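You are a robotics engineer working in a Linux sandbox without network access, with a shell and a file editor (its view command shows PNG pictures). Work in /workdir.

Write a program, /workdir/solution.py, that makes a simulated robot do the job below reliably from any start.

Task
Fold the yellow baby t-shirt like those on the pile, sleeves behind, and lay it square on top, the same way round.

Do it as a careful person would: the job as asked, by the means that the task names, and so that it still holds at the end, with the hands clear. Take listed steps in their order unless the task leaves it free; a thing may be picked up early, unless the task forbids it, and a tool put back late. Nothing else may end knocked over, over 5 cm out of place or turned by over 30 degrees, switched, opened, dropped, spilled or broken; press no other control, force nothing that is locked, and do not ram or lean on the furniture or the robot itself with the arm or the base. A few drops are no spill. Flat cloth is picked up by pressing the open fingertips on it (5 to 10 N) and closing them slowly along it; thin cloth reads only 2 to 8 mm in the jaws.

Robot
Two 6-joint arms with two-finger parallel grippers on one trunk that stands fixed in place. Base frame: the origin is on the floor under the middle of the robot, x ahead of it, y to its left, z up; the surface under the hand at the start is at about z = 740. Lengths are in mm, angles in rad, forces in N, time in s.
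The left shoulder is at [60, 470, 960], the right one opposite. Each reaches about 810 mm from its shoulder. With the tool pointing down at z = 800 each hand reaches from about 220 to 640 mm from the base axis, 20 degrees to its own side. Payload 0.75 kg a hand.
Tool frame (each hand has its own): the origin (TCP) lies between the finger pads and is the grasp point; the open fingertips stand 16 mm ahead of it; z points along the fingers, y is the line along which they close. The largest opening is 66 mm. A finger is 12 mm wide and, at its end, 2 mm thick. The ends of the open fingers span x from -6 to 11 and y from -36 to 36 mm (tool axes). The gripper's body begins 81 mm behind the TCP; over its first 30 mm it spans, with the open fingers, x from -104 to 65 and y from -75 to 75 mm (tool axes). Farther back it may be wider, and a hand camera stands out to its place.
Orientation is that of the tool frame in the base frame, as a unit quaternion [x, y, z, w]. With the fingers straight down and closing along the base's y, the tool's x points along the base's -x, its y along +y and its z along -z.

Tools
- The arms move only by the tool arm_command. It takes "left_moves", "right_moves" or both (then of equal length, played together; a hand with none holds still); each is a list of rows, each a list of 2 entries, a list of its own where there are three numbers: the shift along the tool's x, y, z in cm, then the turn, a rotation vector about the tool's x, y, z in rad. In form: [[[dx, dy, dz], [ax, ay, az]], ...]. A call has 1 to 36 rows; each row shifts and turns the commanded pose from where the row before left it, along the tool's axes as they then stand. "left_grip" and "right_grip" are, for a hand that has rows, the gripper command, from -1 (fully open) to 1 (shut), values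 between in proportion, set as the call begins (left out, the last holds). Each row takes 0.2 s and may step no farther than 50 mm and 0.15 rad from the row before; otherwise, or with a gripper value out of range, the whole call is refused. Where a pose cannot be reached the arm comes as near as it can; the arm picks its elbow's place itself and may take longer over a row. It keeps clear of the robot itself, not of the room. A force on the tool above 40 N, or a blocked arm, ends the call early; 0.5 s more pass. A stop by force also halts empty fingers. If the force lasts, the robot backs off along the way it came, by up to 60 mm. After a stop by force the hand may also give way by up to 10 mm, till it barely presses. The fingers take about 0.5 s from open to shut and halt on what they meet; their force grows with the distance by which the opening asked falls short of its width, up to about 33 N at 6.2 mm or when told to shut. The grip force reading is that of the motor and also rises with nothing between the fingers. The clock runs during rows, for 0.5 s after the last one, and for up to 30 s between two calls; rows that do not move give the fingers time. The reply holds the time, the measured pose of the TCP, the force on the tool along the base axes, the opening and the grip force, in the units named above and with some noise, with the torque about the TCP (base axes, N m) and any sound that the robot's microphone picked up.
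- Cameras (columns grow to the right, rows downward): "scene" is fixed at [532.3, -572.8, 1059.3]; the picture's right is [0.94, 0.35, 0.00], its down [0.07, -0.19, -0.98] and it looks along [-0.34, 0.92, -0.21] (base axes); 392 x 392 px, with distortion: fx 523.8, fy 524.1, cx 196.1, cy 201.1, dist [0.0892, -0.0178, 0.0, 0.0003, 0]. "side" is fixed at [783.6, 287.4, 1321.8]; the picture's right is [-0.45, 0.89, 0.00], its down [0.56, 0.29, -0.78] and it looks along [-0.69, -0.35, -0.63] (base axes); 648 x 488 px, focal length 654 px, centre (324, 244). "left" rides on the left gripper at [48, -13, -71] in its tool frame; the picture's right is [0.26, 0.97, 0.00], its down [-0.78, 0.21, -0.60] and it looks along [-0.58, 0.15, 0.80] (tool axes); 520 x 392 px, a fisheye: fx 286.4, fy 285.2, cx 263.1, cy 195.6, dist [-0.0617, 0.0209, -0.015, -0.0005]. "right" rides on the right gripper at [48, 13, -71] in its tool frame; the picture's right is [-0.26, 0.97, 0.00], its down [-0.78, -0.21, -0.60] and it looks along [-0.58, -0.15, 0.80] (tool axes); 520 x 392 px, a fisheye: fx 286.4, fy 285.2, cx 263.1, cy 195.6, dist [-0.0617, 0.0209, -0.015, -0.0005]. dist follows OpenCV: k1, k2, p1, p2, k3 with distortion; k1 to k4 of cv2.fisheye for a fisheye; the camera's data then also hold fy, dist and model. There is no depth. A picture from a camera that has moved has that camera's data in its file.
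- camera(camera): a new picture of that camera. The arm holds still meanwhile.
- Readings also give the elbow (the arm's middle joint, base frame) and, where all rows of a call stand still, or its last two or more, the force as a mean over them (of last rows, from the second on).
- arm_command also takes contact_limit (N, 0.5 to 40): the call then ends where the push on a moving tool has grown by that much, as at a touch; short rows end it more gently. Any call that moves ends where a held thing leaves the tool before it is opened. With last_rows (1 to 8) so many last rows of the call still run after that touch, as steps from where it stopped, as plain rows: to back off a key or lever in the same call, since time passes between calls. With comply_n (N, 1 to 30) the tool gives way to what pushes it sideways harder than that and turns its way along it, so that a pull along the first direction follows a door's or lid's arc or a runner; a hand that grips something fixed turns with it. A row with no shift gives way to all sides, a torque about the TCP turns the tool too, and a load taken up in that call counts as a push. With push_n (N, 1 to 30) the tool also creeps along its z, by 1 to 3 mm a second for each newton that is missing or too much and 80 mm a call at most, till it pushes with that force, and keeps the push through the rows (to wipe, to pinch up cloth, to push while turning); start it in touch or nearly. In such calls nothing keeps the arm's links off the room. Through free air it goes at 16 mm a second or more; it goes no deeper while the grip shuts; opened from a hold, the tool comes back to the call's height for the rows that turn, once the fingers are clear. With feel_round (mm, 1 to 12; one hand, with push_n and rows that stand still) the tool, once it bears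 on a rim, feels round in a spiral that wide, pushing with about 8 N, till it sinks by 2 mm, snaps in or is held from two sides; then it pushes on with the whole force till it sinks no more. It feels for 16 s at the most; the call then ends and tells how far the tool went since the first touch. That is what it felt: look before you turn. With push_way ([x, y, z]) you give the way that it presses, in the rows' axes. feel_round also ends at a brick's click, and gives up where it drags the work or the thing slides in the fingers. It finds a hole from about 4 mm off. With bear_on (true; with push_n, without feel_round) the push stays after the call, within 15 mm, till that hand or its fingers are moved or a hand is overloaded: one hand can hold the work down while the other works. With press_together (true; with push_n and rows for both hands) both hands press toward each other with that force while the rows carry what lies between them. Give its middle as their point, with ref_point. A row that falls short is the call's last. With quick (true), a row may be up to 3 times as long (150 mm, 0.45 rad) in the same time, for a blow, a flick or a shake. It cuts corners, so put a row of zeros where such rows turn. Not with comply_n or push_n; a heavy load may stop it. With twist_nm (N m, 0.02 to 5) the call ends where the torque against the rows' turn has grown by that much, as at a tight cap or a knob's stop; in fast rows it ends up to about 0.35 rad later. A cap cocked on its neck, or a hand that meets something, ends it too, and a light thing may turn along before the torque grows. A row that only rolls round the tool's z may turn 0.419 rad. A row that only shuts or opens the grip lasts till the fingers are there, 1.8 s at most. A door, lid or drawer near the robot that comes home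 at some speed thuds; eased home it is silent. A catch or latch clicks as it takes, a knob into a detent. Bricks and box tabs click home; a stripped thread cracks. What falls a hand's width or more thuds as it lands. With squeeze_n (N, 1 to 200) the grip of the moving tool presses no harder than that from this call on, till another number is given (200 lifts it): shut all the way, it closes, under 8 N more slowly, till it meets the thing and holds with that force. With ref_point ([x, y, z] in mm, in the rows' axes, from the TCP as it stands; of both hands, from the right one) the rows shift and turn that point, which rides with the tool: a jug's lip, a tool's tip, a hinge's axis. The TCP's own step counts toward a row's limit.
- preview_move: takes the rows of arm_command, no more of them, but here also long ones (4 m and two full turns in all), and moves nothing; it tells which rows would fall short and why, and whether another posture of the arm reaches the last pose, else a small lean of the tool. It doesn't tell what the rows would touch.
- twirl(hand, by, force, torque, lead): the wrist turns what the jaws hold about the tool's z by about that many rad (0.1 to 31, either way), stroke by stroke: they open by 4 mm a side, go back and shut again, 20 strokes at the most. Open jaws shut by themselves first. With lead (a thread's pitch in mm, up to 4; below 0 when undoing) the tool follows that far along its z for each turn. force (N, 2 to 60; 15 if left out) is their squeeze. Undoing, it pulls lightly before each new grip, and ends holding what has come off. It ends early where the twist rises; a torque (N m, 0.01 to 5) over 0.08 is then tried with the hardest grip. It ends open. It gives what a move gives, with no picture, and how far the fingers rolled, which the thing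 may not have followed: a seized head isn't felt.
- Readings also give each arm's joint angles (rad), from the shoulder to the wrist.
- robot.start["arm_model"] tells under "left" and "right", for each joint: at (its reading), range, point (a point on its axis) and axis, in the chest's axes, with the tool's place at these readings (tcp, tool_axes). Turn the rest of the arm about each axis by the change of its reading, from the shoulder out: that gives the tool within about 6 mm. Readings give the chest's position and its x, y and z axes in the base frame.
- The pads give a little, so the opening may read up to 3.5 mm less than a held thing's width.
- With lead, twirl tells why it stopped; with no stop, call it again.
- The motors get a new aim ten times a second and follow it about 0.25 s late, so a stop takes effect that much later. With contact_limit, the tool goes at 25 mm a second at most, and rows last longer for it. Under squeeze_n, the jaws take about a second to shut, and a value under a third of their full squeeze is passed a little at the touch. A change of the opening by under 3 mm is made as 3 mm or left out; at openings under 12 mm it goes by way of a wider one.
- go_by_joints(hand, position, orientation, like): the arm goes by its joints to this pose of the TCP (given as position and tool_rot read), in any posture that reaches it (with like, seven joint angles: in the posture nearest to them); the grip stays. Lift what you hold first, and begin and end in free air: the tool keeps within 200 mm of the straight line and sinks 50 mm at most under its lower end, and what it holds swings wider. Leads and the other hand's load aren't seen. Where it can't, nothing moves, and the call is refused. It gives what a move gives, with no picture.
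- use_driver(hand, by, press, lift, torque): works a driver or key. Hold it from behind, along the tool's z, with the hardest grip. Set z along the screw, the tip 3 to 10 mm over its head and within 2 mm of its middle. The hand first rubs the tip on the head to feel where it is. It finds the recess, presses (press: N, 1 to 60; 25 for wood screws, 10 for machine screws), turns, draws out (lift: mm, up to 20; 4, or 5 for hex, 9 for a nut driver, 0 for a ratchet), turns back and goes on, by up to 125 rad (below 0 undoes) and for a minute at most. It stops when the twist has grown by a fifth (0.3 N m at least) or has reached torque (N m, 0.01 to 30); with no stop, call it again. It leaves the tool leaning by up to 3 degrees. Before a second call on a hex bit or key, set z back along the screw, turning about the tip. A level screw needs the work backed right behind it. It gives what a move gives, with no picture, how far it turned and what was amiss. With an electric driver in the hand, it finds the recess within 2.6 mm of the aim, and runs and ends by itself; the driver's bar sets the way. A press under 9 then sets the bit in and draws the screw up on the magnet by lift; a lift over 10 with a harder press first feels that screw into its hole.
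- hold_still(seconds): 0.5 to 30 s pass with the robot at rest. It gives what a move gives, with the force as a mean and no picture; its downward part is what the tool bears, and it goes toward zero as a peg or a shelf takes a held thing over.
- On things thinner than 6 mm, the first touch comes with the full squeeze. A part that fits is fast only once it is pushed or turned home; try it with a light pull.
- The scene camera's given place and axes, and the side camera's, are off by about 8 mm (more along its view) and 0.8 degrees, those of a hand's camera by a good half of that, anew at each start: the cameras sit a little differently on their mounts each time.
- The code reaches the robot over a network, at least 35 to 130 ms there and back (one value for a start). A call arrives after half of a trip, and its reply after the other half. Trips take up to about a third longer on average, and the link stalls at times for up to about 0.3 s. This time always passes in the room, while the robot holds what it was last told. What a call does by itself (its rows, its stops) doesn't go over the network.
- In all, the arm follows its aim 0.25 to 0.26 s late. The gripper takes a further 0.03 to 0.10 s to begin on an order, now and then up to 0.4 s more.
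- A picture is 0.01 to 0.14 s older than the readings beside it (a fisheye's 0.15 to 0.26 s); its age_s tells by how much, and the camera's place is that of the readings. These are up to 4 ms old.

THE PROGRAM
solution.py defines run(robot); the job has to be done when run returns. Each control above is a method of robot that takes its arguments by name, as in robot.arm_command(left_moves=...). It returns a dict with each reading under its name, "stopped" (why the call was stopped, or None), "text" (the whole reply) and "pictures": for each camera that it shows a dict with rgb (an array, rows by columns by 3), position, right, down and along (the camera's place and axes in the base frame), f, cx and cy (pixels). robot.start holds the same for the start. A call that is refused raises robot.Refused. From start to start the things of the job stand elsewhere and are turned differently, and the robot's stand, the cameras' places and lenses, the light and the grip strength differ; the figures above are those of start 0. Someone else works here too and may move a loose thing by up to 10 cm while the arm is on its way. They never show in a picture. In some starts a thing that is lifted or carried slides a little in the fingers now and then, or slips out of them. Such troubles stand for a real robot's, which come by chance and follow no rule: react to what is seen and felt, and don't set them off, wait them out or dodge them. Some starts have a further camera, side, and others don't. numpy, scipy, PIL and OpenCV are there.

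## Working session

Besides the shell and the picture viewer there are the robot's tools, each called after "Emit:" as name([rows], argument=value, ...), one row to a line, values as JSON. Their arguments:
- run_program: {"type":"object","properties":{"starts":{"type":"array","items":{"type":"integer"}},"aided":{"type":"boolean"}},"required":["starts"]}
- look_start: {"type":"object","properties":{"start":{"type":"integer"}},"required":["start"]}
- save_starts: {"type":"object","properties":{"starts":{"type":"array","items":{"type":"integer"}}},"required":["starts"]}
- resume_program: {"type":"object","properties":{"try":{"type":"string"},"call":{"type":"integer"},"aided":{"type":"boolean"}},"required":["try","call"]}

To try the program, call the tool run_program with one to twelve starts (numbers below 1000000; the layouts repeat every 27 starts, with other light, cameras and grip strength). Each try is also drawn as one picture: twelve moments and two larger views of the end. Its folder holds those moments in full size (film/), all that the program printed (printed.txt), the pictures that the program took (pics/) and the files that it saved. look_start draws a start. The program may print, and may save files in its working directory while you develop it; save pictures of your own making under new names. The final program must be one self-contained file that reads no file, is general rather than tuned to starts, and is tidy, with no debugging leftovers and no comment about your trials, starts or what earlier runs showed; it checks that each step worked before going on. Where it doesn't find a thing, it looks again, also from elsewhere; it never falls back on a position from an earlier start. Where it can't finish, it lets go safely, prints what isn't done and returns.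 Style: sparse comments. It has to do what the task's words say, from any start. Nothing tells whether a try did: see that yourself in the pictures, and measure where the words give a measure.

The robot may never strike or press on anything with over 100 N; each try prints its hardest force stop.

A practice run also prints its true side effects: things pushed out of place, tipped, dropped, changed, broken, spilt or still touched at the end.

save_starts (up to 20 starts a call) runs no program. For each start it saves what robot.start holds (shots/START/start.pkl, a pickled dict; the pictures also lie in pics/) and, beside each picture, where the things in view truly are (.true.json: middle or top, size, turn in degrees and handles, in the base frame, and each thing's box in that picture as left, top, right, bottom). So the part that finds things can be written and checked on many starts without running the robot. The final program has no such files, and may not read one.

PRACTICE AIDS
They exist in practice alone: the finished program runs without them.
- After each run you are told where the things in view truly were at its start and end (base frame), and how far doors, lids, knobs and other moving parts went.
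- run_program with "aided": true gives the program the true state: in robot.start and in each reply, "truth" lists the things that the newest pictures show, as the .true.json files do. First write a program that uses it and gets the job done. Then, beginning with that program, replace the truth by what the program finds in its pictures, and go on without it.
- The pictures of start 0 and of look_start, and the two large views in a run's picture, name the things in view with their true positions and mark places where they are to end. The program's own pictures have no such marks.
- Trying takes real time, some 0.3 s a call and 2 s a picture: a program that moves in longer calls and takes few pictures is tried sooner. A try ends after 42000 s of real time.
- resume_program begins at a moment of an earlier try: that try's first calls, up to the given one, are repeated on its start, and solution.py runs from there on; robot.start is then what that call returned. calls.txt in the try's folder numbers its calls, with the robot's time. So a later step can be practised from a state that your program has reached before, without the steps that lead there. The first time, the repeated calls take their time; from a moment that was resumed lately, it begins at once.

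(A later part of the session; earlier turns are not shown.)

```bash
cd /workdir; sed -n 1,450p solution.py
```

```text
"""Folds the baby t-shirt with its sleeves behind and lays it on the pile."""
import re

import cv2
import numpy as np
from scipy.spatial.transform import Rotation as Rot

TABLE = 740.0
HANDS = ("left", "right")
SIDE = {"left": 1, "right": -1}
TIP = np.array([0, 0, 16.0])
UP = np.array([0, 0, 1.0])
STILL = [[0, 0, 0], [0, 0, 0]]
WRIST_REACH = 590.0
PRESSING_REACH = 572.0
EMPTY = 1.0


class Unfinished(Exception):
    """The job cannot go on."""


class Mishap(Unfinished):
    """A step broke off; it can be tried again after a new look."""


class Frame:
    """A place on the table: u runs from hem to collar, v to the left, z up."""

    def __init__(self, x, y, heading):
        self.origin = np.array([x, y], float)
        self.heading = float(heading)
        c, s = np.cos(np.radians(heading)), np.sin(np.radians(heading))
        self.axes = np.array([[c, s], [-s, c]])

    def __call__(self, u, v, z=0.0):
        return np.append(self.origin + np.array([u, v]) @ self.axes, TABLE + z)

    def local(self, points):
        return (np.asarray(points)[..., :2] - self.origin) @ self.axes.T

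    def moved(self, u, v, turn=0.0):
        return Frame(*self(u, v)[:2], self.heading + turn)

    def toward(self, other, share):
        return Frame(*(self.origin + share * (other.origin - self.origin)),
                     self.heading + share * wrap(other.heading - self.heading))

    def pose(self):
        return np.r_[self.origin, self.heading]


def wrap(degrees):
    return (degrees + 180) % 360 - 180


def pointing(yaw=0.0, pitch=0.0, roll=0.0):
    """Fingers down, closing across yaw; pitch tips them forward, roll to the left."""
    return Rot.from_euler("ZYX", [yaw, -pitch, roll], degrees=True) * Rot.from_quat([0, 1, 0, 0])


# ---------------------------------------------------------------- arms

class Arm:
    """Kinematics of one arm, with the errors of its joint readings and camera mount."""

    def __init__(self, hand, start):
        model, chest = start["arm_model"][hand], np.array(start["chest position"])
        self.used = [j for j, axis in enumerate(model["axis"]) if any(axis)]
        axes = np.array(model["axis"])[self.used]
        self.axes = axes / np.linalg.norm(axes, axis=1, keepdims=True)
        self.points = np.array(model["point"])[self.used] + chest
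        self.zero = np.array(model["at"])[self.used]
        self.tool = Rot.from_matrix(np.array(model["tool_axes"]).T).as_matrix()
        self.fingertips = model["tcp"] + chest + self.tool @ TIP
        self.shoulder = self.points[1]
        self.wrist_length = np.linalg.norm(self.fingertips - self.points[4])
        self.error, self.low = np.zeros(12), 0.0

    @property
    def offset(self):
        return self.error[:6]

    def chain(self, q):
        """Fingertip place, tool axes, and each joint's axis and point."""
        turn, shift, axes, points = np.eye(3), np.zeros(3), [], []
        steps = Rot.from_rotvec(self.axes * (q - self.zero)[:, None]).as_matrix()
        for axis, point, step in zip(self.axes, self.points, steps):
            axes.append(turn @ axis)
            points.append(turn @ point + shift)
            shift = shift + turn @ (point - step @ point)
            turn = turn @ step
        return turn @ self.fingertips + shift, turn @ self.tool, np.array(axes), np.array(points)

    def pose(self, q):
        place, tool = self.chain(q)[:2]
        return place, Rot.from_matrix(tool)

    def solve(self, place, rot, q):
        for _ in range(30):
            at, tool, axes, points = self.chain(q)
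            miss = np.r_[place - at, 200 * Rot.from_matrix(rot.as_matrix() @ tool.T).as_rotvec()]
            if np.abs(miss).max() < 0.05:
                break
            jac = np.c_[np.cross(axes, at - points), 200 * axes].T
            step = np.linalg.solve(jac.T @ jac + 25 * np.eye(6), jac.T @ miss)
            q = q + step / max(1, np.abs(step).max() / 0.3)
        return q

    def true_pose(self, q):
        place, rot = self.pose(q + self.offset)
        return place - UP * self.low, rot

    def readings(self, place, rot, q):
        """The joint readings, near q, at which the fingertips truly have this pose."""
        return self.solve(place + UP * self.low, rot, q + self.offset) - self.offset

    def radius(self, place):
        return np.linalg.norm((place - self.shoulder)[:2])

    def span(self, place, rot):
        return np.linalg.norm(place - rot.apply([0, 0, self.wrist_length]) - self.shoulder, axis=-1)

    def leaned(self, place, rot, reach=WRIST_REACH):
        """The pose with the least lean of the tool that the arm can reach."""
        out = (place - self.shoulder) / self.radius(place)
        leans = Rot.from_rotvec(np.radians(np.arange(0, 46, 0.2))[:, None] * [out[1], -out[0], 0]) * rot
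        spans = self.span(place, leans)
        best = int(np.argmax(spans <= max(reach, spans.min())))
        wrist = place - leans[best].apply([0, 0, self.wrist_length]) - self.shoulder
        return place - wrist * max(0, 1 - reach / spans[best]), leans[best]

    def pitched(self, place, rot):
        """The same with both fingertips kept level, as far as that helps."""
        leans = rot * Rot.from_rotvec(np.radians(np.arange(0, 22.0))[:, None] * [0, -1, 0])
        spans = self.span(place + 12 * UP, leans)
        return place, leans[int(np.argmax(spans <= max(PRESSING_REACH, spans.min())))]


class Hands:
    """Moves both fingertips through poses given in true coordinates."""

    def __init__(self, robot):
        self.robot, self.now = robot, robot.start
        self.arms = {h: Arm(h, robot.start) for h in HANDS}
        self.sent = {h: self.joints(h) for h in HANDS}
        self.doubted = None

    def joints(self, hand):
        return np.array(self.now[hand + "_joint angles"])[self.arms[hand].used]

    def tip(self, hand):
        return self.arms[hand].true_pose(self.joints(hand))

    def aim(self, hand):
        return self.arms[hand].true_pose(self.sent[hand])

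    def opening(self, hand):
        return self.now[hand + "_opening"]

    def command(self, rows, opening=None, **options):
        """Gives, for each hand that fell short, the row at which that ended the call."""
        for hand in rows:
            options[hand + "_moves"] = rows[hand]
            if opening is not None:
                width = opening[hand] if isinstance(opening, dict) else opening
                options[hand + "_grip"] = float(np.clip(1 - width / 33, -1, 1))
        self.now = self.robot.arm_command(**options)
        short = {h: int(row) for h, row in re.findall(r"(left|right) hand out of reach\D*(\d+)", self.now["text"])}
        self.sent.update({h: self.joints(h) for h in rows if h in short or self.now["stopped"]})
        if self.now["stopped"]:
            raise Mishap(f"a move was stopped: {self.now['stopped']}")
        return short

    def line(self, hand, q, start, goal, count):
        """Joint readings and rows along a straight line; None if a row is too long."""
        arm, turn = self.arms[hand], (start[1].inv() * goal[1]).as_rotvec()
        joints, rows, (place, rot) = [], [], arm.pose(q)
        excess = max(0, arm.span(*arm.true_pose(q)) - WRIST_REACH)
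        for share in np.arange(1, count + 1) / count:
            pose = arm.leaned(start[0] + share * (goal[0] - start[0]), start[1] * Rot.from_rotvec(share * turn),
                              WRIST_REACH + excess * (1 - share))
            q = arm.readings(*pose, q)
            next_place, next_rot = arm.pose(q)
            shift = rot.inv().apply(next_place - next_rot.apply(TIP) - place) + TIP
            twist = (rot.inv() * next_rot).as_rotvec()
            if np.linalg.norm(shift) > 49 or np.linalg.norm(twist) > 0.145:
                return None
            joints.append(q)
            rows.append([(shift / 10).tolist(), twist.tolist()])
            place, rot = next_place, next_rot
        return joints, rows

    def go(self, *stops, step=45, opening=None):
        """Each stop maps hands to poses. One on the way that proves out of reach is left out."""
        last = {h: self.aim(h) for h in stops[0]}
        joints, rows, begins = {h: [self.sent[h]] for h in last}, {h: [] for h in last}, [0]
        for stop in stops:
            count = max(int(np.linalg.norm(stop[h][0] - last[h][0]) / step) for h in stop) + 1
            while True:
                lines = {h: self.line(h, joints[h][-1], last[h], stop[h], count) for h in stop}
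                if all(lines.values()):
                    break
                count += 1 + count // 6
                if count > 100:
                    raise Unfinished("a move is out of the arms' reach")
            for h in stop:
                joints[h] += lines[h][0]
                rows[h] += lines[h][1]
            last = stop
            begins.append(begins[-1] + count)
        for first in range(0, begins[-1], 36):
            short = self.command({h: rows[h][first:first + 36] for h in rows}, opening)
            done = min(begins[-1], first + min(short.values(), default=36))
            self.sent.update({h: joints[h][done] for h in rows if h not in short})
            if short:
                rest = [stop for stop, begin in zip(stops, begins) if begin >= done]
                if rest:
                    self.go(*rest, step=step)
                elif any(np.linalg.norm(self.aim(h)[0] - last[h][0]) > 30 for h in last):
                    raise Mishap("a hand fell short of its aim")
                return

    def carry(self, *stops, step=20):
        """Goes on to the last pose even after a stop, and tells whether both hands still hold cloth."""
        try:
            self.go(*stops, step=step)
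        except Mishap:
            self.go(stops[-1], step=step)
        return all(self.opening(h) > EMPTY for h in HANDS)

    def settle(self, poses):
        """Takes out the level error that the soft joints leave."""
        for hand in poses:
            place, rot = self.aim(hand)
            place[:2] = self.tip(hand)[0][:2]
            self.sent[hand] = self.arms[hand].readings(place, rot, self.sent[hand])
        self.go(poses)

    def grip(self, hands, opening):
        self.command({h: [STILL] for h in hands}, opening)

    def press(self, hands, force):
        way = np.mean([self.aim(h)[1].inv().apply(-UP) for h in hands], axis=0)
        for count in (8, 4, 4, 4):
            self.command({h: [STILL] * count for h in hands}, push_n=force, push_way=way.tolist())
            if all(self.now[h + "_wrist_force"][2] > 0.75 * force for h in hands):
                break
        for hand in hands:
            place, rot = self.aim(hand)
            place[2] = self.tip(hand)[0][2] - min(12, 1.6 * force)
            self.sent[hand] = self.arms[hand].readings(place, rot, self.sent[hand])

    def level(self, hands, lowest=-np.inf, highest=np.inf, opening=None):
        """Moves straight up or down until the fingertips are between these heights over the table."""
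        aims = {h: self.aim(h) for h in hands}
        self.go({h: (np.r_[place[:2], np.clip(place[2], TABLE + lowest, TABLE + highest)], rot)
                 for h, (place, rot) in aims.items()}, opening=opening)

    def let_go(self, hands=HANDS):
        """Sets down what the fingers hold, opens them and draws them up, whatever the last step left."""
        steps = [dict(opening=33), dict(lowest=110), dict(lowest=200, opening=66)]
        if any(EMPTY < self.opening(h) < 20 for h in hands):
            steps.insert(0, dict(highest=60))
        for step in steps:
            try:
                self.level(hands, **step)
            except (Unfinished, self.robot.Refused):
                continue

    def travel(self, poses):
        """Takes the open hands through free air and lets them come to rest."""
        try:
            self.go(poses, poses, poses, opening=66)
        except Mishap:
            self.let_go(poses)
            self.go(poses, poses, poses)

    def look(self, poses):
        self.travel(poses)
        return [Shot(self.arms[h], self.joints(h), self.robot.camera(camera=h)["pictures"][h]) for h in poses]

    def approach(self, poses, shape, frame):
        """Goes close to a thing and checks that it is still there, unless two looks have agreed on that."""
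        shots = self.look(poses)
        seen, agreement = shape.match(shots, frame)
        middle = shape.outline.mean(0)
        if agreement < 0.2 or np.linalg.norm(seen(*middle) - frame(*middle)) > 18:
            if self.doubted is None or np.linalg.norm(self.doubted - frame(*middle)) > 12:
                self.doubted = frame(*middle)
                raise Mishap(f"the {shape.colour} cloth has been moved")


# ---------------------------------------------------------------- seeing

class Shot:
    """A hand camera's picture, sorted into yellow cloth, green cloth and bare table."""

    def __init__(self, arm, q, picture):
        self.arm, self.q, self.picture = arm, q, picture
        image = cv2.GaussianBlur(picture["rgb"].astype("f4"), (0, 0), 0.7) + 1
        high = image.max(2)
        grey = (image.min(2) > 0.6 * high) & (high > 0.45 * np.percentile(high, 90))
        if np.sum(grey & (high < 252)) > 2000:
            grey &= high < 252
        r, g, b = np.moveaxis(image / (np.median(image[grey], axis=0) if grey.any() else 200), 2, 0)
        self.light = np.maximum(np.maximum(r, g), b).astype("f4")
        self.tint = {"yellow": ((np.minimum(r, 1.15 * g) - b) / self.light).astype("f4"),
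                     "green": (1.8 * np.minimum(g - r, 1.5 * (g - b)) / self.light).astype("f4")}
        box = np.ones((3, 3), "u1")
        dark = cv2.morphologyEx((self.light < 0.36).astype("u1"), cv2.MORPH_OPEN, box)
        self.hidden = cv2.dilate(dark, box, iterations=3) > 0
        self.hidden[:3] = self.hidden[-3:] = self.hidden[:, :3] = self.hidden[:, -3:] = True
        self.cloth = {name: cv2.morphologyEx(((tint > 0.3) & (self.light > 0.36)).astype("u1"), cv2.MORPH_OPEN, box)
                      for name, tint in self.tint.items()}
        angle = np.linspace(0, 1.15, 200)
        self.lens = angle, angle * np.polyval(np.r_[picture["dist"][::-1], 1], angle ** 2)

    def camera(self):
        """True place and axes of the camera."""
        read_place, read_tool = self.arm.chain(self.q)[:2]
        place, tool = self.arm.chain(self.q + self.arm.offset)[:2]
        turn = tool @ read_tool.T
        axes = turn @ np.array([self.picture[k] for k in ("right", "down", "along")]).T
        place = place + turn @ (self.picture["position"] - read_place) + axes @ self.arm.error[9:]
        return place, axes @ Rot.from_rotvec(self.arm.error[6:9]).as_matrix()

    def sample(self, layer, points):
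        place, axes = self.camera()
        x, y, z = np.moveaxis((points - place) @ axes, -1, 0)
        radius = np.hypot(x, y) + 1e-9
        scale = np.interp(np.arctan2(radius, z), *self.lens, right=99) / radius
        p = self.picture
        column, row = p["cx"] + p["f"] * scale * x, p["cy"] + p["fy"] * scale * y
        return cv2.remap(layer, column.astype("f4"), row.astype("f4"), cv2.INTER_LINEAR)

    def rim(self, colour):
        """Rays, in camera axes, through the cloth's edge where it borders on something bright."""
        loops = cv2.findContours(self.cloth[colour], cv2.RETR_EXTERNAL, cv2.CHAIN_APPROX_NONE)[0]
        spots = np.vstack([c[:, 0] for c in loops if cv2.contourArea(c) > 900] + [np.zeros((0, 2), int)])
        spots = spots[~self.hidden[spots[:, 1], spots[:, 0]]][::4]
        if not len(spots):
            return np.zeros((0, 3))
        tint = self.tint[colour]
        inward = np.stack([cv2.Sobel(tint, -1, *d, ksize=5)[spots[:, 1], spots[:, 0]] for d in ((1, 0), (0, 1))], 1)
        inward /= np.linalg.norm(inward, axis=1, keepdims=True) + 1e-9

        def across(layer, offsets):
            at = (spots[:, None] + inward[:, None] * np.array(offsets)[:, None]).astype("f4")
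            return cv2.remap(layer, at[..., 0], at[..., 1], cv2.INTER_LINEAR)

        rise = np.clip(np.diff(across(tint, np.linspace(-3, 3, 13))), 0, None) ** 2
        edge = spots + inward * (rise @ np.linspace(-2.75, 2.75, 12) / (rise.sum(1) + 1e-9))[:, None]
        edge = edge[across(self.light, [-3, -5]).min(1) > 0.6 * across(self.light, [4, 6]).mean(1)]
        p = self.picture
        flat = (edge - [p["cx"], p["cy"]]) / [p["f"], p["fy"]]
        radius = np.linalg.norm(flat, axis=1) + 1e-9
        angle = np.interp(radius, *self.lens[::-1])
        return np.c_[flat * (np.sin(angle) / radius)[:, None], np.cos(angle)]

    def ground(self, rays, height):
        """Where the rays meet a level plane, and how far that is from the camera."""
        place, axes = self.camera()
        rays = rays @ axes.T
        rays = rays[rays[:, 2] < -0.25]
        distance = (TABLE + height - place[2]) / rays[:, 2]
        return place + rays * distance[:, None], distance


def nearest(points, outline):
    """For each point its offset from the outline, and the outline's normal there."""
    edges = np.diff(outline, axis=0)
    offsets = points[:, None] - outline[:-1]
    offsets -= np.clip((offsets * edges).sum(2) / (edges * edges).sum(1), 0, 1)[..., None] * edges
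    best = (offsets ** 2).sum(2).argmin(1)
    normals = edges[best][:, ::-1] * [-1, 1]
    return offsets[np.arange(len(points)), best], normals / np.linalg.norm(normals, axis=1, keepdims=True)


def top_view(shots, colour, frame, height, u, v):
    """Over a grid in the frame: how many shots see that cloth, and how many something else."""
    grid = np.stack(np.meshgrid(u, v, indexing="ij"), -1) @ frame.axes + frame.origin
    grid = np.dstack([grid, np.full(grid.shape[:2], TABLE + height)])
    cloth = sum(s.sample(s.cloth[colour] * ~s.hidden, grid) for s in shots)
    other = sum(s.sample(((s.cloth[colour] == 0) & ~s.hidden & (s.light > 0.5)).astype("u1"), grid) for s in shots)
    return cloth, other


class Shape:
    """The outline of a piece of cloth, and how high its edge lies."""

    def __init__(self, colour, outline, height):
        self.colour, self.outline, self.height = colour, outline, height

    def search(self, shots, headings):
        """Its rough place anywhere on the table, or None."""
        cell, size = 6, int(np.linalg.norm(self.outline, axis=1).max() / 6) + 2
        x, y = np.arange(0, 900, cell), np.arange(-750, 600, cell)
        cloth, other = top_view(shots, self.colour, Frame(0, 0, 0), self.height, x, y)
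        votes = np.pad(((cloth - 0.4 * other) / (cloth + other + 1e-6)).astype("f4"), size)
        best, found = 0.3, None
        for heading in headings:
            corners = np.int32(np.round(self.outline @ Frame(0, 0, heading).axes / cell))[:, ::-1] + size
            shape = cv2.fillPoly(np.zeros((2 * size + 1,) * 2, "f4"), [corners], 1)
            _, score, _, (j, i) = cv2.minMaxLoc(cv2.matchTemplate(votes, shape / shape.sum(), cv2.TM_CCORR))
            if score > best:
                best, found = score, Frame(x[i], y[j], heading)
        return found

    def match(self, shots, frame, v_range=(-np.inf, np.inf)):
        """Fits the outline to the edges seen. Gives its frame and the share of edge that agrees."""
        points = np.vstack([s.ground(s.rim(self.colour), self.height)[0] for s in shots])
        for scale in (25, 18, 12, 8, 6, 4, 4):
            uv = frame.local(points)
            uv = uv[(uv[:, 1] > v_range[0]) & (uv[:, 1] < v_range[1])]
            if len(uv) < 15:
                return frame, 0.0
            offsets, normals = nearest(uv, self.outline)
            weights = 1 / (1 + (offsets ** 2).sum(1) / scale ** 2) ** 2
            jac = np.c_[normals, np.radians(uv[:, 0] * normals[:, 1] - uv[:, 1] * normals[:, 0])]
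            frame = frame.moved(*np.linalg.solve(jac.T @ (jac * weights[:, None]) + np.diag([0.5, 0.5, 3]),
                                                 jac.T @ (weights * (offsets * normals).sum(1))))
        return frame, float(np.mean(np.linalg.norm(offsets, axis=1) < 6))


def mirrored(half):
    half = np.array(half, float)
    return np.vstack([half[:-1], half[::-1] * [1, -1]])


# Outlines in mm: the open shirt from the middle of its hem, a folded one from its centre.
SHIRT = Shape("yellow", mirrored([(0, 0), (0, 135), (208, 135.5), (192, 173), (266, 218), (300, 166), (327, 115),
                                  (341, 81), (349, 62), (362, 47), (352, 25), (349, 0)]), 2)
PILE = Shape("green", mirrored([(-88, 0), (-88, 52), (-73, 70), (-8, 77), (49, 78), (69, 70), (75, 48), (83, 42),
                                (75, 22), (74, 0)]), 33)
PILE_TOP = 40


def calibrate(arms, shots, frame):
    """Fits both arms' errors and the open shirt's frame to its outline in all shots."""
    spread = np.r_[np.radians([1.2, 1.2, 1.5, 3, 2.5, 3, 0.4, 0.4, 0.4]), 3, 3, 6]
    rims = [s.rim("yellow") for s in shots]
    for arm in arms:
        arm.error = np.zeros(12)
    for scale in (50, 40, 30, 25, 20, 15, 12, 9, 7, 5, 4, 3, 3):
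        normal, slope, agree = np.zeros((27, 27)), np.zeros(27), []
        for shot, rays in zip(shots, rims):
            arm, first = shot.arm, 12 * arms.index(shot.arm)
            own = slice(first, first + 12)
            place, axes = shot.camera()
```

```bash
cd /workdir; sed -n 450,900p solution.py
```

```text
            place, axes = shot.camera()
            tip, _, joint_axes, joint_points = arm.chain(shot.q + arm.offset)
            points, distance = shot.ground(rays, 2)
            offsets, normals = nearest(frame.local(points), SHIRT.outline)
            level, sight = normals @ frame.axes, points - place
            push = np.c_[level, -(level * sight[:, :2]).sum(1) / sight[:, 2]]
            arm_of = points[:, :2] - frame.origin
            jac = np.zeros((len(points), 27))
            jac[:, own] = np.c_[np.einsum("njk,nk->nj", np.cross(joint_axes, points[:, None] - joint_points), push),
                                np.cross(sight, push) @ axes, push @ axes]
            jac[:, 24:] = -np.c_[normals, np.radians(arm_of[:, 0] * level[:, 1] - arm_of[:, 1] * level[:, 0])]
            misfit = np.linalg.norm(offsets, axis=1) * 350 / distance
            weights = 0.3 / scale * (350 / distance) ** 2 / (1 + (misfit / scale) ** 2) ** 2
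            normal += jac.T @ (jac * weights[:, None])
            slope += jac.T @ (weights * (offsets * normals).sum(1))
            # The fingertips themselves lie within some millimetres of their reading.
            tip_jac = np.c_[np.cross(joint_axes, tip - joint_points).T, np.zeros((3, 6))]
            prior = (tip_jac.T @ tip_jac / 4.0 ** 2 + np.diag(spread ** -2)) * 2 / len(shots)
            normal[own, own] += prior
            slope[own] += prior @ arm.error
            if len(points) > 40:
                agree.append(np.mean(misfit < 4))
        step = -np.linalg.solve(normal + 1e-6 * np.eye(27), slope)
        for i, arm in enumerate(arms):
            arm.error = arm.error + step[12 * i:12 * i + 12]
        frame = frame.moved(*step[24:])
    return frame, min(agree) if len(agree) >= 4 else 0.0


class Footprint(Shape):
    """The yellow cloth as seen from above, in a frame."""

    def __init__(self, shots, frame, height):
        self.shots, self.frame = shots, frame
        self.u, self.v = np.arange(-180, 480, 2.0), np.arange(-280, 282, 2.0)
        cloth, other = top_view(shots, "yellow", frame, height, self.u, self.v)
        mask = cv2.morphologyEx(((cloth > 0) & (other == 0)).astype("u1"), cv2.MORPH_OPEN, np.ones((3, 3), "u1"))
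        loops = cv2.findContours(mask, cv2.RETR_EXTERNAL, cv2.CHAIN_APPROX_NONE)[0]
        if not loops or max(map(cv2.contourArea, loops)) < 2000:
            raise Unfinished("the shirt is not where it should be")
        loop = max(loops, key=cv2.contourArea)
        self.mask = cv2.drawContours(0 * mask, [loop], -1, 1, -1) > 0
        corners = cv2.approxPolyDP(loop, 1.2, True)[:, 0]
        super().__init__("yellow", np.c_[self.u[corners[:, 1]], self.v[corners[:, 0]]][np.r_[:len(corners), 0]], height)

    def side(self, sign, u0, u1, rank=50):
        """How far the left (+1) or right (-1) edge lies out between u0 and u1."""
        rows = self.mask[(self.u >= u0) & (self.u <= u1)]
        reach = [np.max(sign * self.v[row]) + 1 for row in rows if row.any()]
        return np.percentile(reach, rank) if reach else 0.0

    def end(self, sign, v0, v1, rank=50):
        """The u of the far (+1) or near (-1) edge between v0 and v1."""
        columns = self.mask.T[(self.v >= min(v0, v1)) & (self.v <= max(v0, v1))]
        reach = [np.max(sign * self.u[column]) + 1 for column in columns if column.any()]
        return sign * np.percentile(reach, rank) if reach else 0.0

    def centred(self, u0, u1):
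        """The same cloth in a frame on the middle line of the stretch from u0 to u1."""
        stations = np.linspace(u0, u1, 9)
        middles = [(self.side(1, u - 8, u + 8) - self.side(-1, u - 8, u + 8)) / 2 for u in stations]
        slope, shift = np.polyfit(stations, middles, 1)
        return Footprint(self.shots, self.frame.moved(0, shift, np.degrees(np.arctan(slope))), self.height)


# ---------------------------------------------------------------- folding

WORK = Frame(270, 62, -4)
# For the right (-1) and left (+1) side: how far from the middle line it is pinched at shoulder and hem.
FOLD_LINES = {-1: (68, 77), 1: (70, 78)}
# The way of that line: inward, and the heights of its shoulder and hem ends.
FOLD_PATH = (25, 75, 75), (112, 162, 118), (112, 115, 70), (70, 72, 40), (25, 40, 26), (-15, 10, 8)


def both(x, y, z, yaw, pitch, roll=0):
    return {h: (np.array([x, SIDE[h] * y, z], float), pointing(SIDE[h] * yaw, pitch, SIDE[h] * roll)) for h in HANDS}


def overhead(x=350, y=30):
    return {h: (place + [0, y, 0], rot) for h, (place, rot) in both(x, 125, 1020, 0, -15, -10).items()}


def find_shirt(hands):
    """Looks at the open shirt from three places, which also calibrates arms and cameras."""
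    for shift, enough in ((0, 0.55), (60, 0.5), (-40, 0.5), (0, 0.4)):
        views = both(410 + shift, 185, 1000, -90, -15), both(420 + shift, 135, 885, -90, 15), overhead(340, 0)
        shots = [shot for view in views for shot in hands.look(view)]
        frame = SHIRT.search(shots, range(-180, 180, 6))
        if frame:
            frame, agreement = calibrate(list(hands.arms.values()), shots, frame)
            if agreement > enough:
                return frame
    raise Unfinished("no open yellow shirt was found")


def find_again(hands, shape, frame, v_range=(-np.inf, np.inf)):
    """The shirt's frame and footprint now, from the part of its outline that has not changed."""
    known = Shape("yellow", np.clip(shape.outline, [-np.inf, v_range[0] - 25], [np.inf, v_range[1] + 25]), shape.height)
    for x, y in ((350, 30), (410, -30), (410, 90)):
        shots = hands.look(overhead(x, y))
        guesses = frame, known.search(shots, frame.heading + np.arange(-48, 49, 6))
        found, agreement = max((shape.match(shots, g, v_range) for g in guesses if g), key=lambda fit: fit[1])
        if agreement > 0.35:
            return Footprint(shots, found, 9)
    raise Unfinished("the shirt no longer lies flat")


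def pinch(hands, shape, frame, poses, openings, least, force):
    """Presses the open fingertips on the cloth and closes them."""
    todo, poses = list(poses), {h: hands.arms[h].pitched(*poses[h]) for h in poses}

    def above(height):
        # Under load the fingertips creep away from the shoulder.
        return {h: (poses[h][0] + UP * height + 4 * (hands.arms[h].shoulder - poses[h][0]) * [1, 1, 0]
                    / hands.arms[h].radius(poses[h][0]), poses[h][1]) for h in todo}

    hands.approach(above(85), shape, frame)
    for attempt in range(4):
        if attempt:
            hands.go(above(6), above(6), opening=openings)
        hands.go(above(30), above(12), opening={h: openings[h] + 4 * attempt for h in todo})
        hands.settle(above(10))
        hands.press(todo, min(10, force + 1.5 * attempt))
        hands.grip(todo, 0)
        todo = [h for h in todo if hands.opening(h) < (least if attempt < 2 else EMPTY)]
        if not todo:
            break
    else:
        raise Mishap("the cloth could not be picked up")
    if shape is SHIRT:
        # The touch tells how high the fingertips truly are.
        for hand, arm in hands.arms.items():
            arm.low = float(np.clip(arm.low + hands.tip(hand)[0][2] - TABLE - 1, -12, 12))


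def slide(hands, frame, goal):
    """Draws the open shirt over the table by two places on its leading edge."""
    du, dv = frame.local(goal(150, 0)) - [150, 0]
    sign = 1 if dv > 0 else -1
    far, near = HANDS[::sign]
    if abs(dv) < 0.9 * du and all(hands.arms[h].radius(frame(312, SIDE[h] * 90)) < 690 for h in HANDS):
        spots = {h: (312, SIDE[h] * 90, -15 * SIDE[h], 25) for h in HANDS}
    elif abs(dv) < -0.6 * du:
        spots = {h: (35, SIDE[h] * 100, 0, 5) for h in HANDS}
    else:
        hem_u = next((u for u in range(40, 120, 5) if frame(u, sign * 100)[0] > 262), 120)
        lean = np.clip((frame(hem_u, sign * 100)[0] - 250) / 2.5, 5, 20)
        spots = {far: (276, sign * 152, -15 * sign, 22), near: (hem_u, sign * 100, 15 * sign, lean)}
        # The pinch itself draws the hem toward that side.
        goal = goal.moved(0, -24 * sign, 4 * sign)

    def at(place, z):
        return {h: (place(u, v, z), pointing(place.heading + yaw, pitch)) for h, (u, v, yaw, pitch) in spots.items()}

    pinch(hands, SHIRT, frame, at(frame, 0), dict.fromkeys(HANDS, 38), least=1.8, force=6.5)
    hands.go(at(frame, 22), at(frame.toward(goal, 0.5), 18), at(goal, 12), at(goal, 0), step=22)
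    hands.grip(HANDS, 40)
    hands.level(HANDS, lowest=80)


def arrange(hands, frame):
    """Brings the open shirt to where both hands reach all of it."""
    for _ in range(3):
        middle = WORK.local(frame(170, 0)) - [170, 0]
        if -14 < middle[0] < 22 and -20 < middle[1] < 16 and abs(frame.heading - WORK.heading) < 6:
            break
        try:
            slide(hands, frame, WORK)
        except Mishap:
            hands.let_go()
        frame = find_again(hands, SHIRT, frame).frame
    return frame


def fold_side(hands, shape, frame, sign):
    """Lifts one side along the fold's line, so that it hangs, and lays the body back over it."""
    far, near = HANDS[::sign]
    shoulder, hem = FOLD_LINES[sign]
    if sign > 0:
        # The second fold makes up for a first one that came out narrow or wide.
        hem += np.clip(0.4 * (58 - shape.side(-1, 10, 60)), -7, 6)

    def at(inward=0, z_far=0, z_near=0, twist=0):
        return {far: (frame(308, sign * (shoulder - inward), z_far), pointing(frame.heading - sign * twist, 25)),
                near: (frame(26, sign * (hem - inward), z_near), pointing(frame.heading + sign * twist, 10))}

    pinch(hands, shape, frame, at(twist=20), {far: 54, near: 46}, least=3.7, force=8)
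    hands.carry(*[at(*stop) for stop in FOLD_PATH], step=21)
    hands.grip(HANDS, 30)
    hands.go(at(-20, 75, 75))


def fold_sides(hands, frame):
    """Folds both sides behind, and gives the footprint of the strip that this leaves."""
    cloth = SHIRT
    for sign, unchanged in ((-1, (-40, np.inf)), (1, (-np.inf, 40))):
        before = cloth
        for _ in range(4):
            try:
                if cloth is SHIRT:
                    frame = arrange(hands, frame)
                fold_side(hands, cloth, frame, sign)
            except Mishap:
                hands.let_go()
            seen = find_again(hands, before, frame, unchanged)
            frame = seen.frame
            hem, sleeve = seen.side(sign, 10, 90), seen.side(sign, 220, 300)
            if min(hem, sleeve) < 15:
                raise Unfinished("a side of the shirt has crumpled")
            if hem < 112 or sleeve < 125:
                cloth = seen
            if hem < 112 and sleeve < 125:
                break
        else:
            raise Unfinished("a side of the shirt could not be folded behind")
    return cloth


# ---------------------------------------------------------------- the pile

RIGHT_SHOULDER = 60 - 470j


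def make_room(hands):
    hands.travel({"left": overhead(350, 130)["left"]})


def over_pile(x, y):
    return {"right": (np.array([np.clip(x - 10, 310, 470), y + 25, 1000.0]), pointing(0, -15))}


def find_pile(hands, x, y):
    """The green top piece. Its print lies toward the fold, away from the collar."""
    for dx, dy in ((0, 0), (0, 170), (90, -150), (0, 350)):
        shots = hands.look(over_pile(x + dx, y + dy))
        frame = PILE.search(shots, range(0, 90, 6))
        if not frame:
            continue
        if np.linalg.norm(frame.origin - [x + dx, y + dy]) > 70:
            shots = hands.look(over_pile(*frame.origin))
            frame = PILE.search(shots, range(0, 90, 6)) or frame
        frame = PILE.match(shots, frame)[0]
        grid = np.arange(-66, 67, 3.0)
        u, v = grid[np.argwhere(top_view(shots, "green", frame, PILE_TOP, grid, grid)[1] > 0)].T
        if len(u) > 60:
            quarters = np.round(np.arctan2(-v.mean(), -u.mean()) / (np.pi / 2))
            frame, agreement = PILE.match(shots, frame.moved(0, 0, 90 * quarters))
            frame.heading = wrap(frame.heading)
            if agreement > 0.5:
                return frame
    raise Unfinished("the pile was not found")


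def bends(start, end, way):
    """A pushed pile goes where its side faces, so it is steered along two arcs between poses (x, y, heading).
    Gives the chord, and the angles to it at the start, the middle and the end."""
    chord = end[..., 0] - start[..., 0] + 1j * (end[..., 1] - start[..., 1])
    first, last = (np.radians(wrap(pose[..., 2] + way - np.degrees(np.angle(chord)))) for pose in (start, end))
    return chord, first, -(first + last) / 2, last


def strokes(start, end, way):
    """Where along the side to push, how sharply the pile has to turn, and whether it can be done."""
    chord, first, middle, last = bends(start, end, way)
    curves = 2 * np.array([middle - first, last - middle]) / np.maximum(np.abs(chord), 1)
    offset, sharpest = np.clip(-65 ** 2 * curves.mean(0), -22, 22), np.abs(curves).max(0)
    possible = (np.abs(chord) > 14) & (np.maximum(abs(first), abs(last)) < 0.9) & (sharpest < 0.009)
    possible &= np.abs(curves[0] - curves[1]) < 0.013
    for pose, back in ((start, 105), (end, 80)):
        ahead = np.exp(1j * np.radians(pose[..., 2] + way))
        tip = pose[..., 0] + 1j * pose[..., 1] + (1j * offset - back) * ahead
        out = tip - RIGHT_SHOULDER
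        possible &= (tip.real > 268) & (np.abs(out - 81 * ahead) > 185) & (np.abs(out) < 595)
    return offset, sharpest, possible


def plan_push(start, goal, slack):
    """The next push toward the goal: the pile's pose after it, its direction and offset."""
    start, goal = start.pose(), goal.pose()
    steps = np.r_[-6:7, 8:40:3, -8:-40:-3]
    grid = np.meshgrid(5 * steps[np.abs(steps) < 25], 5 * steps, 4 * steps[np.abs(steps) < 15])
    misses = np.stack(grid, -1).reshape(-1, 3)
    ends = goal + misses
    error = np.linalg.norm(misses / slack, axis=1)
    ways = (0, 90, 180, -90)
    one_more = np.any([strokes(ends, goal, way)[2] for way in ways], axis=0)
    cost = np.minimum(error, np.where(one_more, 1, 2) + 0.03 * error)
    cost[(ends[:, 0] < 305) | (ends[:, 1] > max(start[1], goal[1]) + 5)] = np.inf
    options = []
    for way in ways:
        offset, sharpest, possible = strokes(start, ends, way)
        total = np.where(possible, cost + (0.3 if way % 180 == 0 else 0) + 3000 * sharpest ** 2, np.inf)
        best = np.argmin(total)
        options.append((total[best], way, offset[best], tuple(ends[best])))
    total, way, offset, end = min(options)
    if total == np.inf:
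        raise Unfinished("the pile cannot be pushed from any side")
    return Frame(*end), way, offset


class Pile:
    """The pile lies beyond the left arm's reach, so it is pushed closer and, at the end, back."""

    def __init__(self, hands):
        self.hands, self.shape = hands, PILE
        self.frame = self.home = None

    def locate(self, guess):
        if self.shape is PILE:
            return find_pile(self.hands, *(guess.origin if guess else (400, -390)))
        for offset in ((0, 0), (0, 120), (0, -120)):
            shots = self.hands.look(over_pile(*(guess.origin + offset)))
            rough = self.shape.search(shots, guess.heading + np.arange(-30, 31, 6))
            frame, agreement = self.shape.match(shots, rough or guess)
            if agreement > 0.4:
                return frame
        raise Unfinished("the pile was not found again")

    def push(self, end, way, offset):
        """Pushes with two open fingertips, at table height so that the lowest piece goes along."""
        hands = self.hands
        chord, *angles = bends(self.frame.pose(), end.pose(), way)
        count = 2 * int(abs(chord) / 42) + 2
        angles = np.interp(np.linspace(0, 2, count + 1), [0, 1, 2], angles)
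        track = np.r_[0, np.cumsum(np.exp(0.5j * (angles[1:] + angles[:-1])))]
        track = complex(*self.frame.origin) + track * chord / track[-1]
        half, yaw, pitch = {0: (93, 0, 10), 180: (81, 180, -22)}.get(way, (81, 0, 22))

        def at(i, z, gap=0):
            side = Frame(track[i].real, track[i].imag, np.degrees(np.angle(chord) + angles[i]))
            return {"right": (side(-half - gap, offset, z), pointing(side.heading + yaw, pitch))}

        hands.approach(at(0, 120, 25), self.shape, self.frame)
        hands.go(at(0, 12, 24))
        hands.settle(at(0, 10, 24))
        hands.press(["right"], 5)
        low = hands.tip("right")[0][2] - TABLE + 2
        if low > 20:
            raise Mishap("the fingers came down on something beside the pile")
        self.home = self.home or self.frame
        hands.go(at(0, low, 20), *[at(i, low) for i in range(count + 1)], at(-1, low), step=25)
        hands.go(at(-1, low + 8, 12), at(-1, 120, 18))

    def move(self, goal, slack):
        """Pushes until the pile lies at the goal within the slack (x, y, heading)."""
        for attempt in range(8):
            miss = np.r_[self.frame.origin - goal.origin, wrap(self.frame.heading - goal.heading)]
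            if np.max(np.abs(miss) / slack) <= (1 if attempt < 3 else 1.4):
                return
            end, way, offset = plan_push(self.frame, goal, slack)
            try:
                self.push(end, way, offset)
            except Mishap:
                self.hands.let_go(["right"])
                end = Frame(*self.hands.tip("right")[0][:2], self.frame.heading).toward(self.frame, 0.5)
            self.frame = self.locate(end)
        raise Unfinished("the pile could not be pushed into place")

    def put_back(self):
        if self.home:
            make_room(self.hands)
            self.move(self.home, [22, 22, 13])


# ---------------------------------------------------------------- laying it on the pile

def lay_on_pile(hands, strip, pile):
    """Lifts the strip by its middle, so that it hangs in half, and lays it down toward the pile's fold."""
    middle = (strip.end(-1, -40, 40) + strip.end(1, -60, 60, 92)) / 2 - 3
    left, right = (strip.side(SIDE[h], middle - 30, middle + 30) for h in HANDS)
    start = strip.frame.moved(middle, (left - right) / 2 + 2)
    spread = np.clip((left + right) / 2 - 25, 38, 54)

    def at(frame, z, v=spread):
        return {h: (frame(0, SIDE[h] * v, z), pointing(frame.heading - 90 * SIDE[h], 35 + 3 * SIDE[h])) for h in HANDS}

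    def over(u, z, v=spread):
        return at(pile.moved(u, 2, 3), PILE_TOP + z, v)

    pinch(hands, strip, strip.frame, at(start, 6), dict.fromkeys(HANDS, 60), least=4.5, force=9)
    lifted = at(start, PILE_TOP + 185)
    if not (hands.carry(at(start, 80), lifted) and hands.carry(over(95, 185))):
        hands.carry(lifted, at(start, 20))
        raise Mishap("the shirt slipped from the fingers")
    try:
        hands.carry(over(95, 160), over(-33, 42), over(-68, 16), step=18)
        hands.grip(HANDS, 33)
        hands.go(over(-78, 90, spread + 15))
        for u in (-45, 30):
            hands.go(*[over(u, z, 55) for z in (70, 0, 0, 70)], step=20, opening=66)
        hands.go(over(-40, 150, 110))
    except Mishap:
        hands.let_go()


def misfit(cloth):
    """By how much the edges or the size of the laid shirt differ from those of the pile."""
    half = np.ptp(PILE.outline, axis=0)[:, None] / 2
    edges = [[s * cloth.end(s, -55, 55, 80) for s in (1, -1)], [cloth.side(s, -65, 55, 70) for s in (1, -1)]] - half
    return max(np.abs(edges).max(), np.abs(edges.sum(1)).max())


def fold_and_stack(hands, pile):
    strip = fold_sides(hands, find_shirt(hands))
    for _ in range(3):
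        try:
            make_room(hands)
            pile.frame = pile.locate(pile.frame)
            edge = strip.frame(110, -strip.side(-1, 20, 200, 90))
            pile.move(Frame(358, min(edge[1] - 120, -128), 5), [42, 18, 20])
            strip = find_again(hands, strip, strip.frame).centred(40, 300)
            lay_on_pile(hands, strip, pile.frame)
            break
        except Mishap:
            hands.let_go()
            strip = find_again(hands, strip, strip.frame)
    else:
        raise Unfinished("the folded shirt could not be picked up")
    make_room(hands)
    pile.shape = Footprint(hands.look(over_pile(*pile.frame.origin)), pile.frame, PILE_TOP + 14)
    error = misfit(pile.shape)
    if error > 25:
        raise Unfinished(f"it is {error:.0f} mm off the pile's outline")
    print(f"The shirt lies folded on the pile, within {error:.0f} mm of its edges and size.")


def run(robot):
    hands = Hands(robot)
    pile = Pile(hands)
    for step, undone in ((lambda: fold_and_stack(hands, pile), "The shirt is not folded neatly on the pile"),
                         (pile.put_back, "The pile is not back in its place")):
        try:
            step()
        except (Unfinished, robot.Refused) as trouble:
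            hands.let_go()
            print(f"{undone}: {trouble}.")
```

View /workdir/runs/032_start2720/film.png

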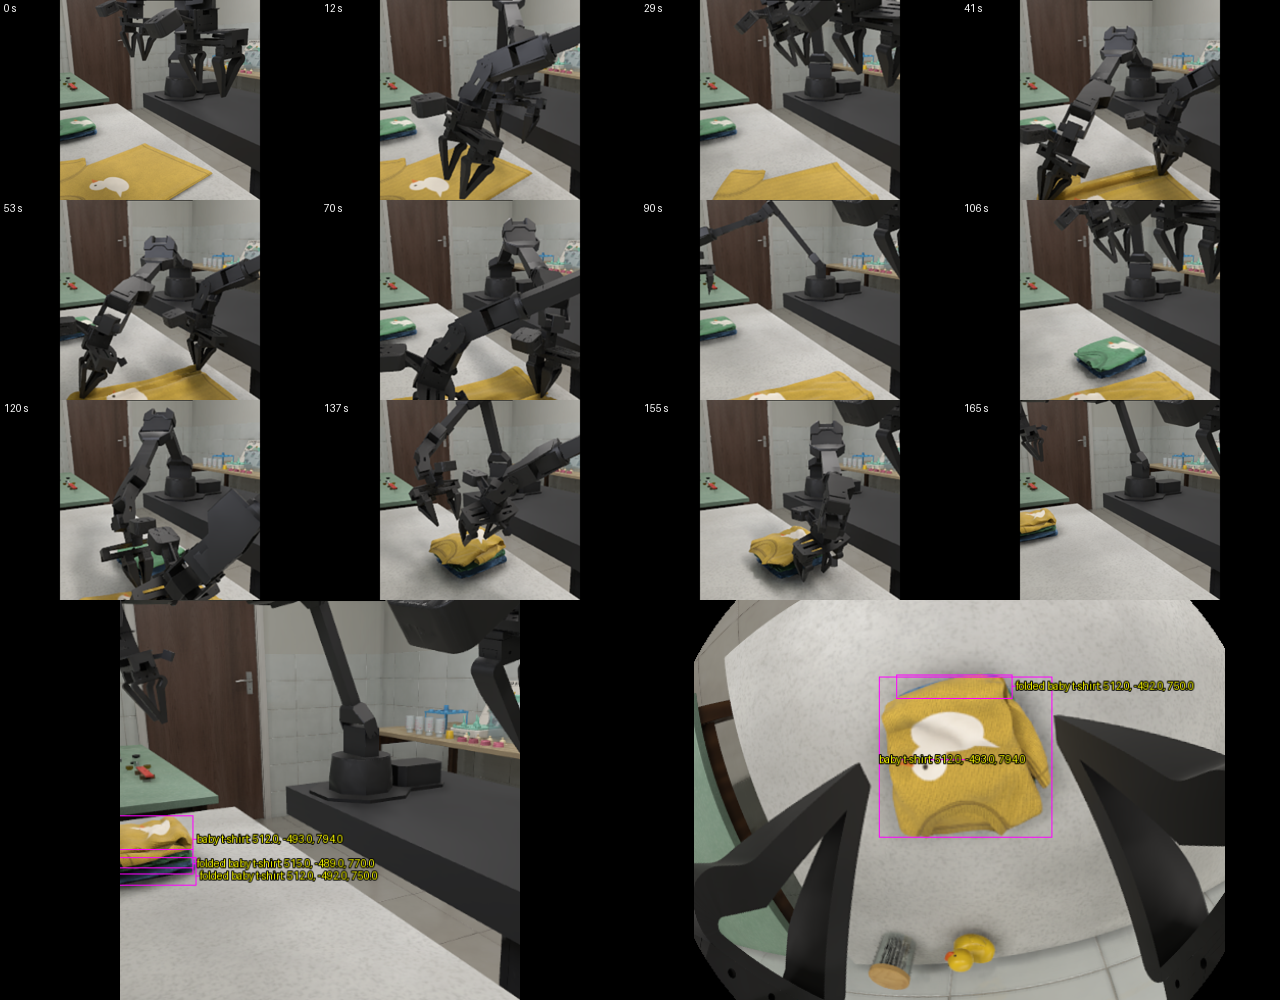

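```bash
cd /workdir; cat runs/032_start2711/printed.txt; cut -c1-150 runs/032_start2711/calls.txt | head -190
```

```text
The shirt lies folded on the pile, within 12 mm of its edges and size.
1 3.4 s arm_command
2 3.4 s camera
3 3.5 s camera
4 5.3 s arm_command
5 5.3 s camera
6 5.4 s camera
7 8.8 s arm_command
8 8.9 s camera
9 8.9 s camera
10 11.7 s arm_command
11 11.7 s camera
12 11.8 s camera
13 12.9 s arm_command
14 13.7 s arm_command
15 14.9 s arm_command
16 16.0 s arm_command
17 18.6 s arm_command
18 18.6 s camera
19 18.7 s camera
20 21.1 s arm_command
21 21.2 s camera
22 21.2 s camera
23 22.2 s arm_command
24 23.0 s arm_command
25 23.7 s arm_command
26 24.7 s arm_command
27 25.8 s arm_command
28 27.2 s arm_command
29 29.4 s arm_command
30 29.4 s camera
31 29.5 s camera
32 31.9 s arm_command
33 31.9 s camera
34 32.0 s camera
35 33.2 s arm_command
36 34.1 s arm_command
37 34.8 s arm_command
38 35.8 s arm_command
39 36.9 s arm_command
40 38.1 s arm_command
41 40.2 s arm_command
42 40.3 s camera
43 40.3 s camera
44 42.8 s arm_command
45 42.8 s camera
46 42.9 s camera
47 44.1 s arm_command
48 44.8 s arm_command
49 47.0 s arm_command
50 52.5 s arm_command
51 53.5 s arm_command
52 54.4 s arm_command
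53 55.2 s arm_command
54 55.9 s arm_command
55 56.7 s arm_command
56 57.4 s arm_command
57 58.1 s arm_command
58 59.1 s arm_command
59 60.0 s arm_command
60 61.0 s arm_command
61 61.7 s arm_command
62 62.9 s arm_command
63 63.6 s arm_command
64 64.4 s arm_command
65 65.1 s arm_command
66 66.3 s arm_command
67 67.2 s arm_command
68 68.2 s arm_command
69 68.9 s arm_command
70 69.9 s arm_command
71 70.6 s arm_command
72 71.4 s arm_command
73 72.1 s arm_command
74 73.1 s arm_command
75 73.8 s arm_command
76 76.0 s arm_command
77 77.2 s arm_command
78 78.4 s arm_command
79 80.7 s arm_command
80 80.7 s camera
81 80.8 s camera
82 83.2 s arm_command
83 83.3 s camera
84 83.3 s camera
85 84.5 s arm_command
86 85.3 s arm_command
87 87.4 s arm_command
88 93.0 s arm_command
89 95.2 s arm_command
90 96.2 s arm_command
91 97.3 s arm_command
92 99.7 s arm_command
93 99.8 s camera
94 99.8 s camera
95 102.3 s arm_command
96 102.3 s camera
97 102.4 s camera
98 103.6 s arm_command
99 104.3 s arm_command
100 106.5 s arm_command
101 112.1 s arm_command
102 117.3 s arm_command
103 118.2 s arm_command
104 119.2 s arm_command
105 121.5 s arm_command
106 121.6 s camera
107 121.6 s camera
108 124.1 s arm_command
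109 124.1 s camera
110 124.2 s camera
111 125.4 s arm_command
112 126.1 s arm_command
113 128.3 s arm_command
114 133.8 s arm_command
115 134.8 s arm_command
116 135.7 s arm_command
117 136.5 s arm_command
118 138.6 s arm_command
119 140.8 s arm_command
120 142.1 s arm_command
121 142.8 s arm_command
122 143.7 s arm_command
123 144.5 s arm_command
124 146.6 s arm_command
125 152.2 s arm_command
126 157.5 s arm_command
127 158.4 s arm_command
128 159.4 s arm_command
129 161.8 s arm_command
130 161.8 s camera
131 161.9 s camera
132 163.5 s arm_command
133 165.9 s arm_command
134 165.9 s camera
135 169.3 s arm_command
136 169.4 s camera
137 170.6 s arm_command
138 171.3 s arm_command
139 173.5 s arm_command
140 177.0 s arm_command
141 178.4 s arm_command
142 182.4 s arm_command
143 182.4 s camera
144 184.0 s arm_command
145 184.1 s camera
146 184.1 s camera
147 188.2 s arm_command
148 188.3 s camera
149 188.3 s camera
150 189.5 s arm_command
151 190.3 s arm_command
152 192.4 s arm_command
153 198.0 s arm_command
154 198.9 s arm_command
155 199.9 s arm_command
156 200.6 s arm_command
157 202.8 s arm_command
158 205.1 s arm_command
159 208.3 s arm_command
160 210.7 s arm_command
161 214.2 s arm_command
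162 215.2 s arm_command
163 216.1 s arm_command
164 218.9 s arm_command
165 222.1 s arm_command
166 223.2 s arm_command
167 226.4 s arm_command
168 230.3 s arm_command
169 230.4 s camera
170 231.6 s arm_command
171 234.9 s arm_command
172 235.0 s camera
173 236.2 s arm_command
174 236.9 s arm_command
175 239.1 s arm_command
176 242.6 s arm_command
177 244.0 s arm_command
178 247.9 s arm_command
179 248.0 s camera
```

View /workdir/runs/032_start2711/film.png

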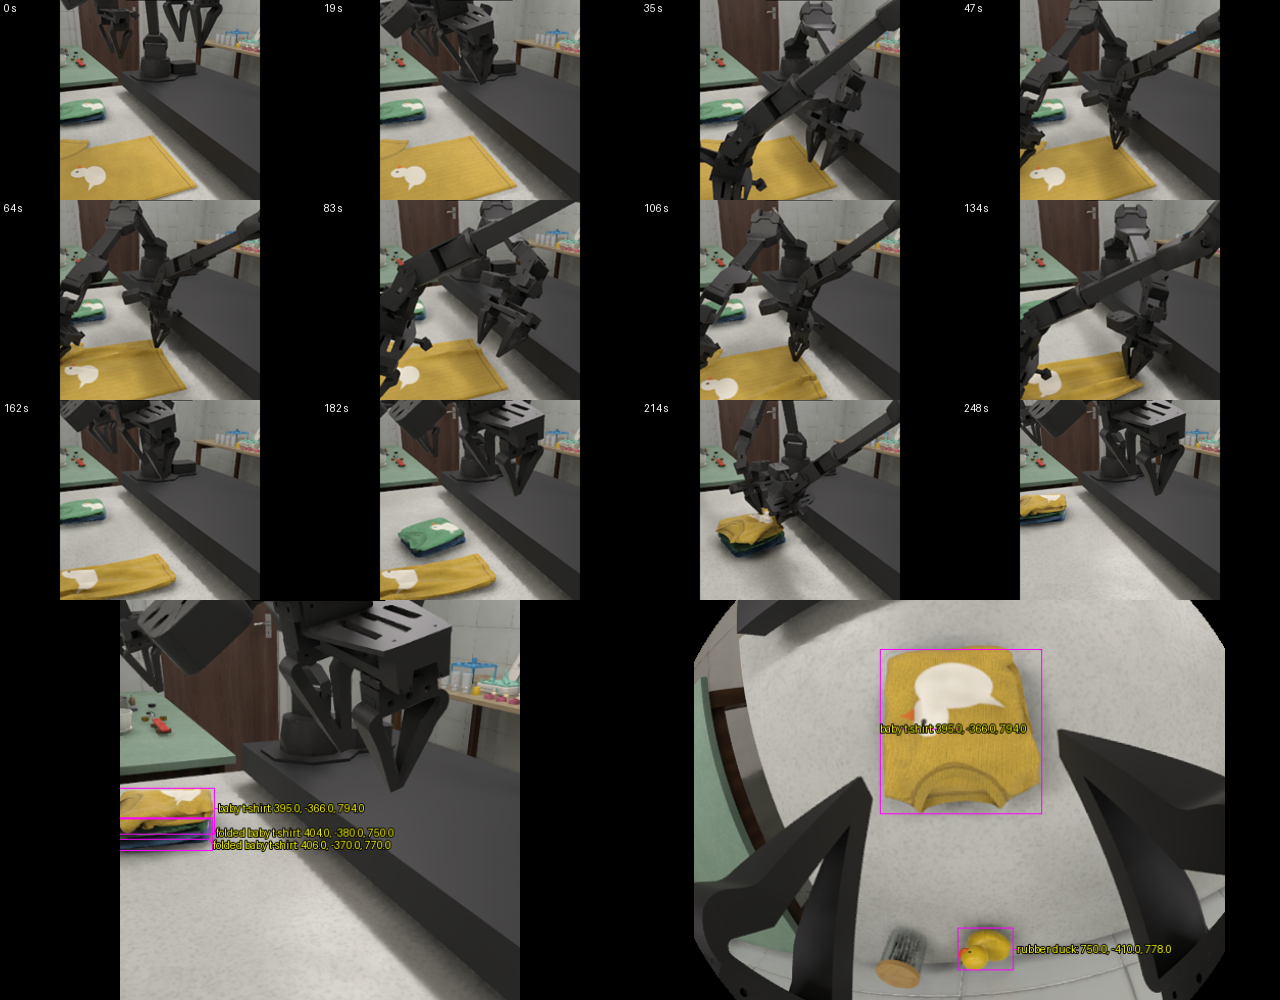

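```bash
cd /workdir; ls dev src; cat dev/mk2.py; cat dev/f2.py; cat dev/final.py; ls runs | grep -E "start(11|38|65|92|119)$"
```

```text
dev:
an1.py
an2.py
an3.py
an4.py
an5.py
an6.py
base5.py
base6.py
base8.py
c1.py
c2.py
c3.py
c4.py
c5.py
c6.py
c7.py
cal.pkl
cal2.pkl
cal3.pkl
counter_023_start85
crop.py
e1.py
e10.py
e2.py
e3.py
e4.py
e5.py
e6.py
e7.py
e8.py
e9.py
f1.py
f2.py
final.py
final_032.py
geo.py
hook.py
kept.py
lay.py
lib.py
m.py
m1.png
m2.png
m3.png
mk.py
mk2.py
mkr.py
mock.py
mockpush.py
mont.py
old_d_lay.py
pts.npy
t1.py
t2.py
tops.py
tops2.py
tops3.py
tv.py
v.png
v1.py
v2.png
v2.py
v3.png
v3.py
v4.py
v5.py
v6.py
v7.py
vis.py

src:
a_core.py
b_fold.py
c_pile.py
d_lay.py
import sys,json,glob
tab={}
for f in glob.glob('shots/*/pics/000_scene.json'):
    tab[tuple(json.load(open(f))['position'])]=int(f.split('/')[1])
s=''.join(open(f).read() for f in sorted(glob.glob('src/[a-y]_*.py')))+f'\nTAB={tab!r}\n'+open('dev/hook.py').read()
for f in sys.argv[1:]: s+=open(f).read()
open('solution.py','w').write(s)

VAR={}
_run=run;_init=Hands.__init__
def _i(self,robot): _init(self,robot);_H[0]=self
Hands.__init__=_i
def _m(self,*a): note('mishap',*a)
Mishap.__init__=_m
def run(robot):
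    begin(robot);globals().update(VAR.get(SID,{}));say(SID,VAR.get(SID),file=_LOG)
    try: _run(robot)
    finally: finish()
import glob,re
s=''.join(open(f).read() for f in sorted(glob.glob('src/[a-y]_*.py')))
s=''.join(l for l in s.splitlines(True) if not re.match(r'\s+(note|show|peek|hover)\(',l))
open('solution.py','w').write(s)
```

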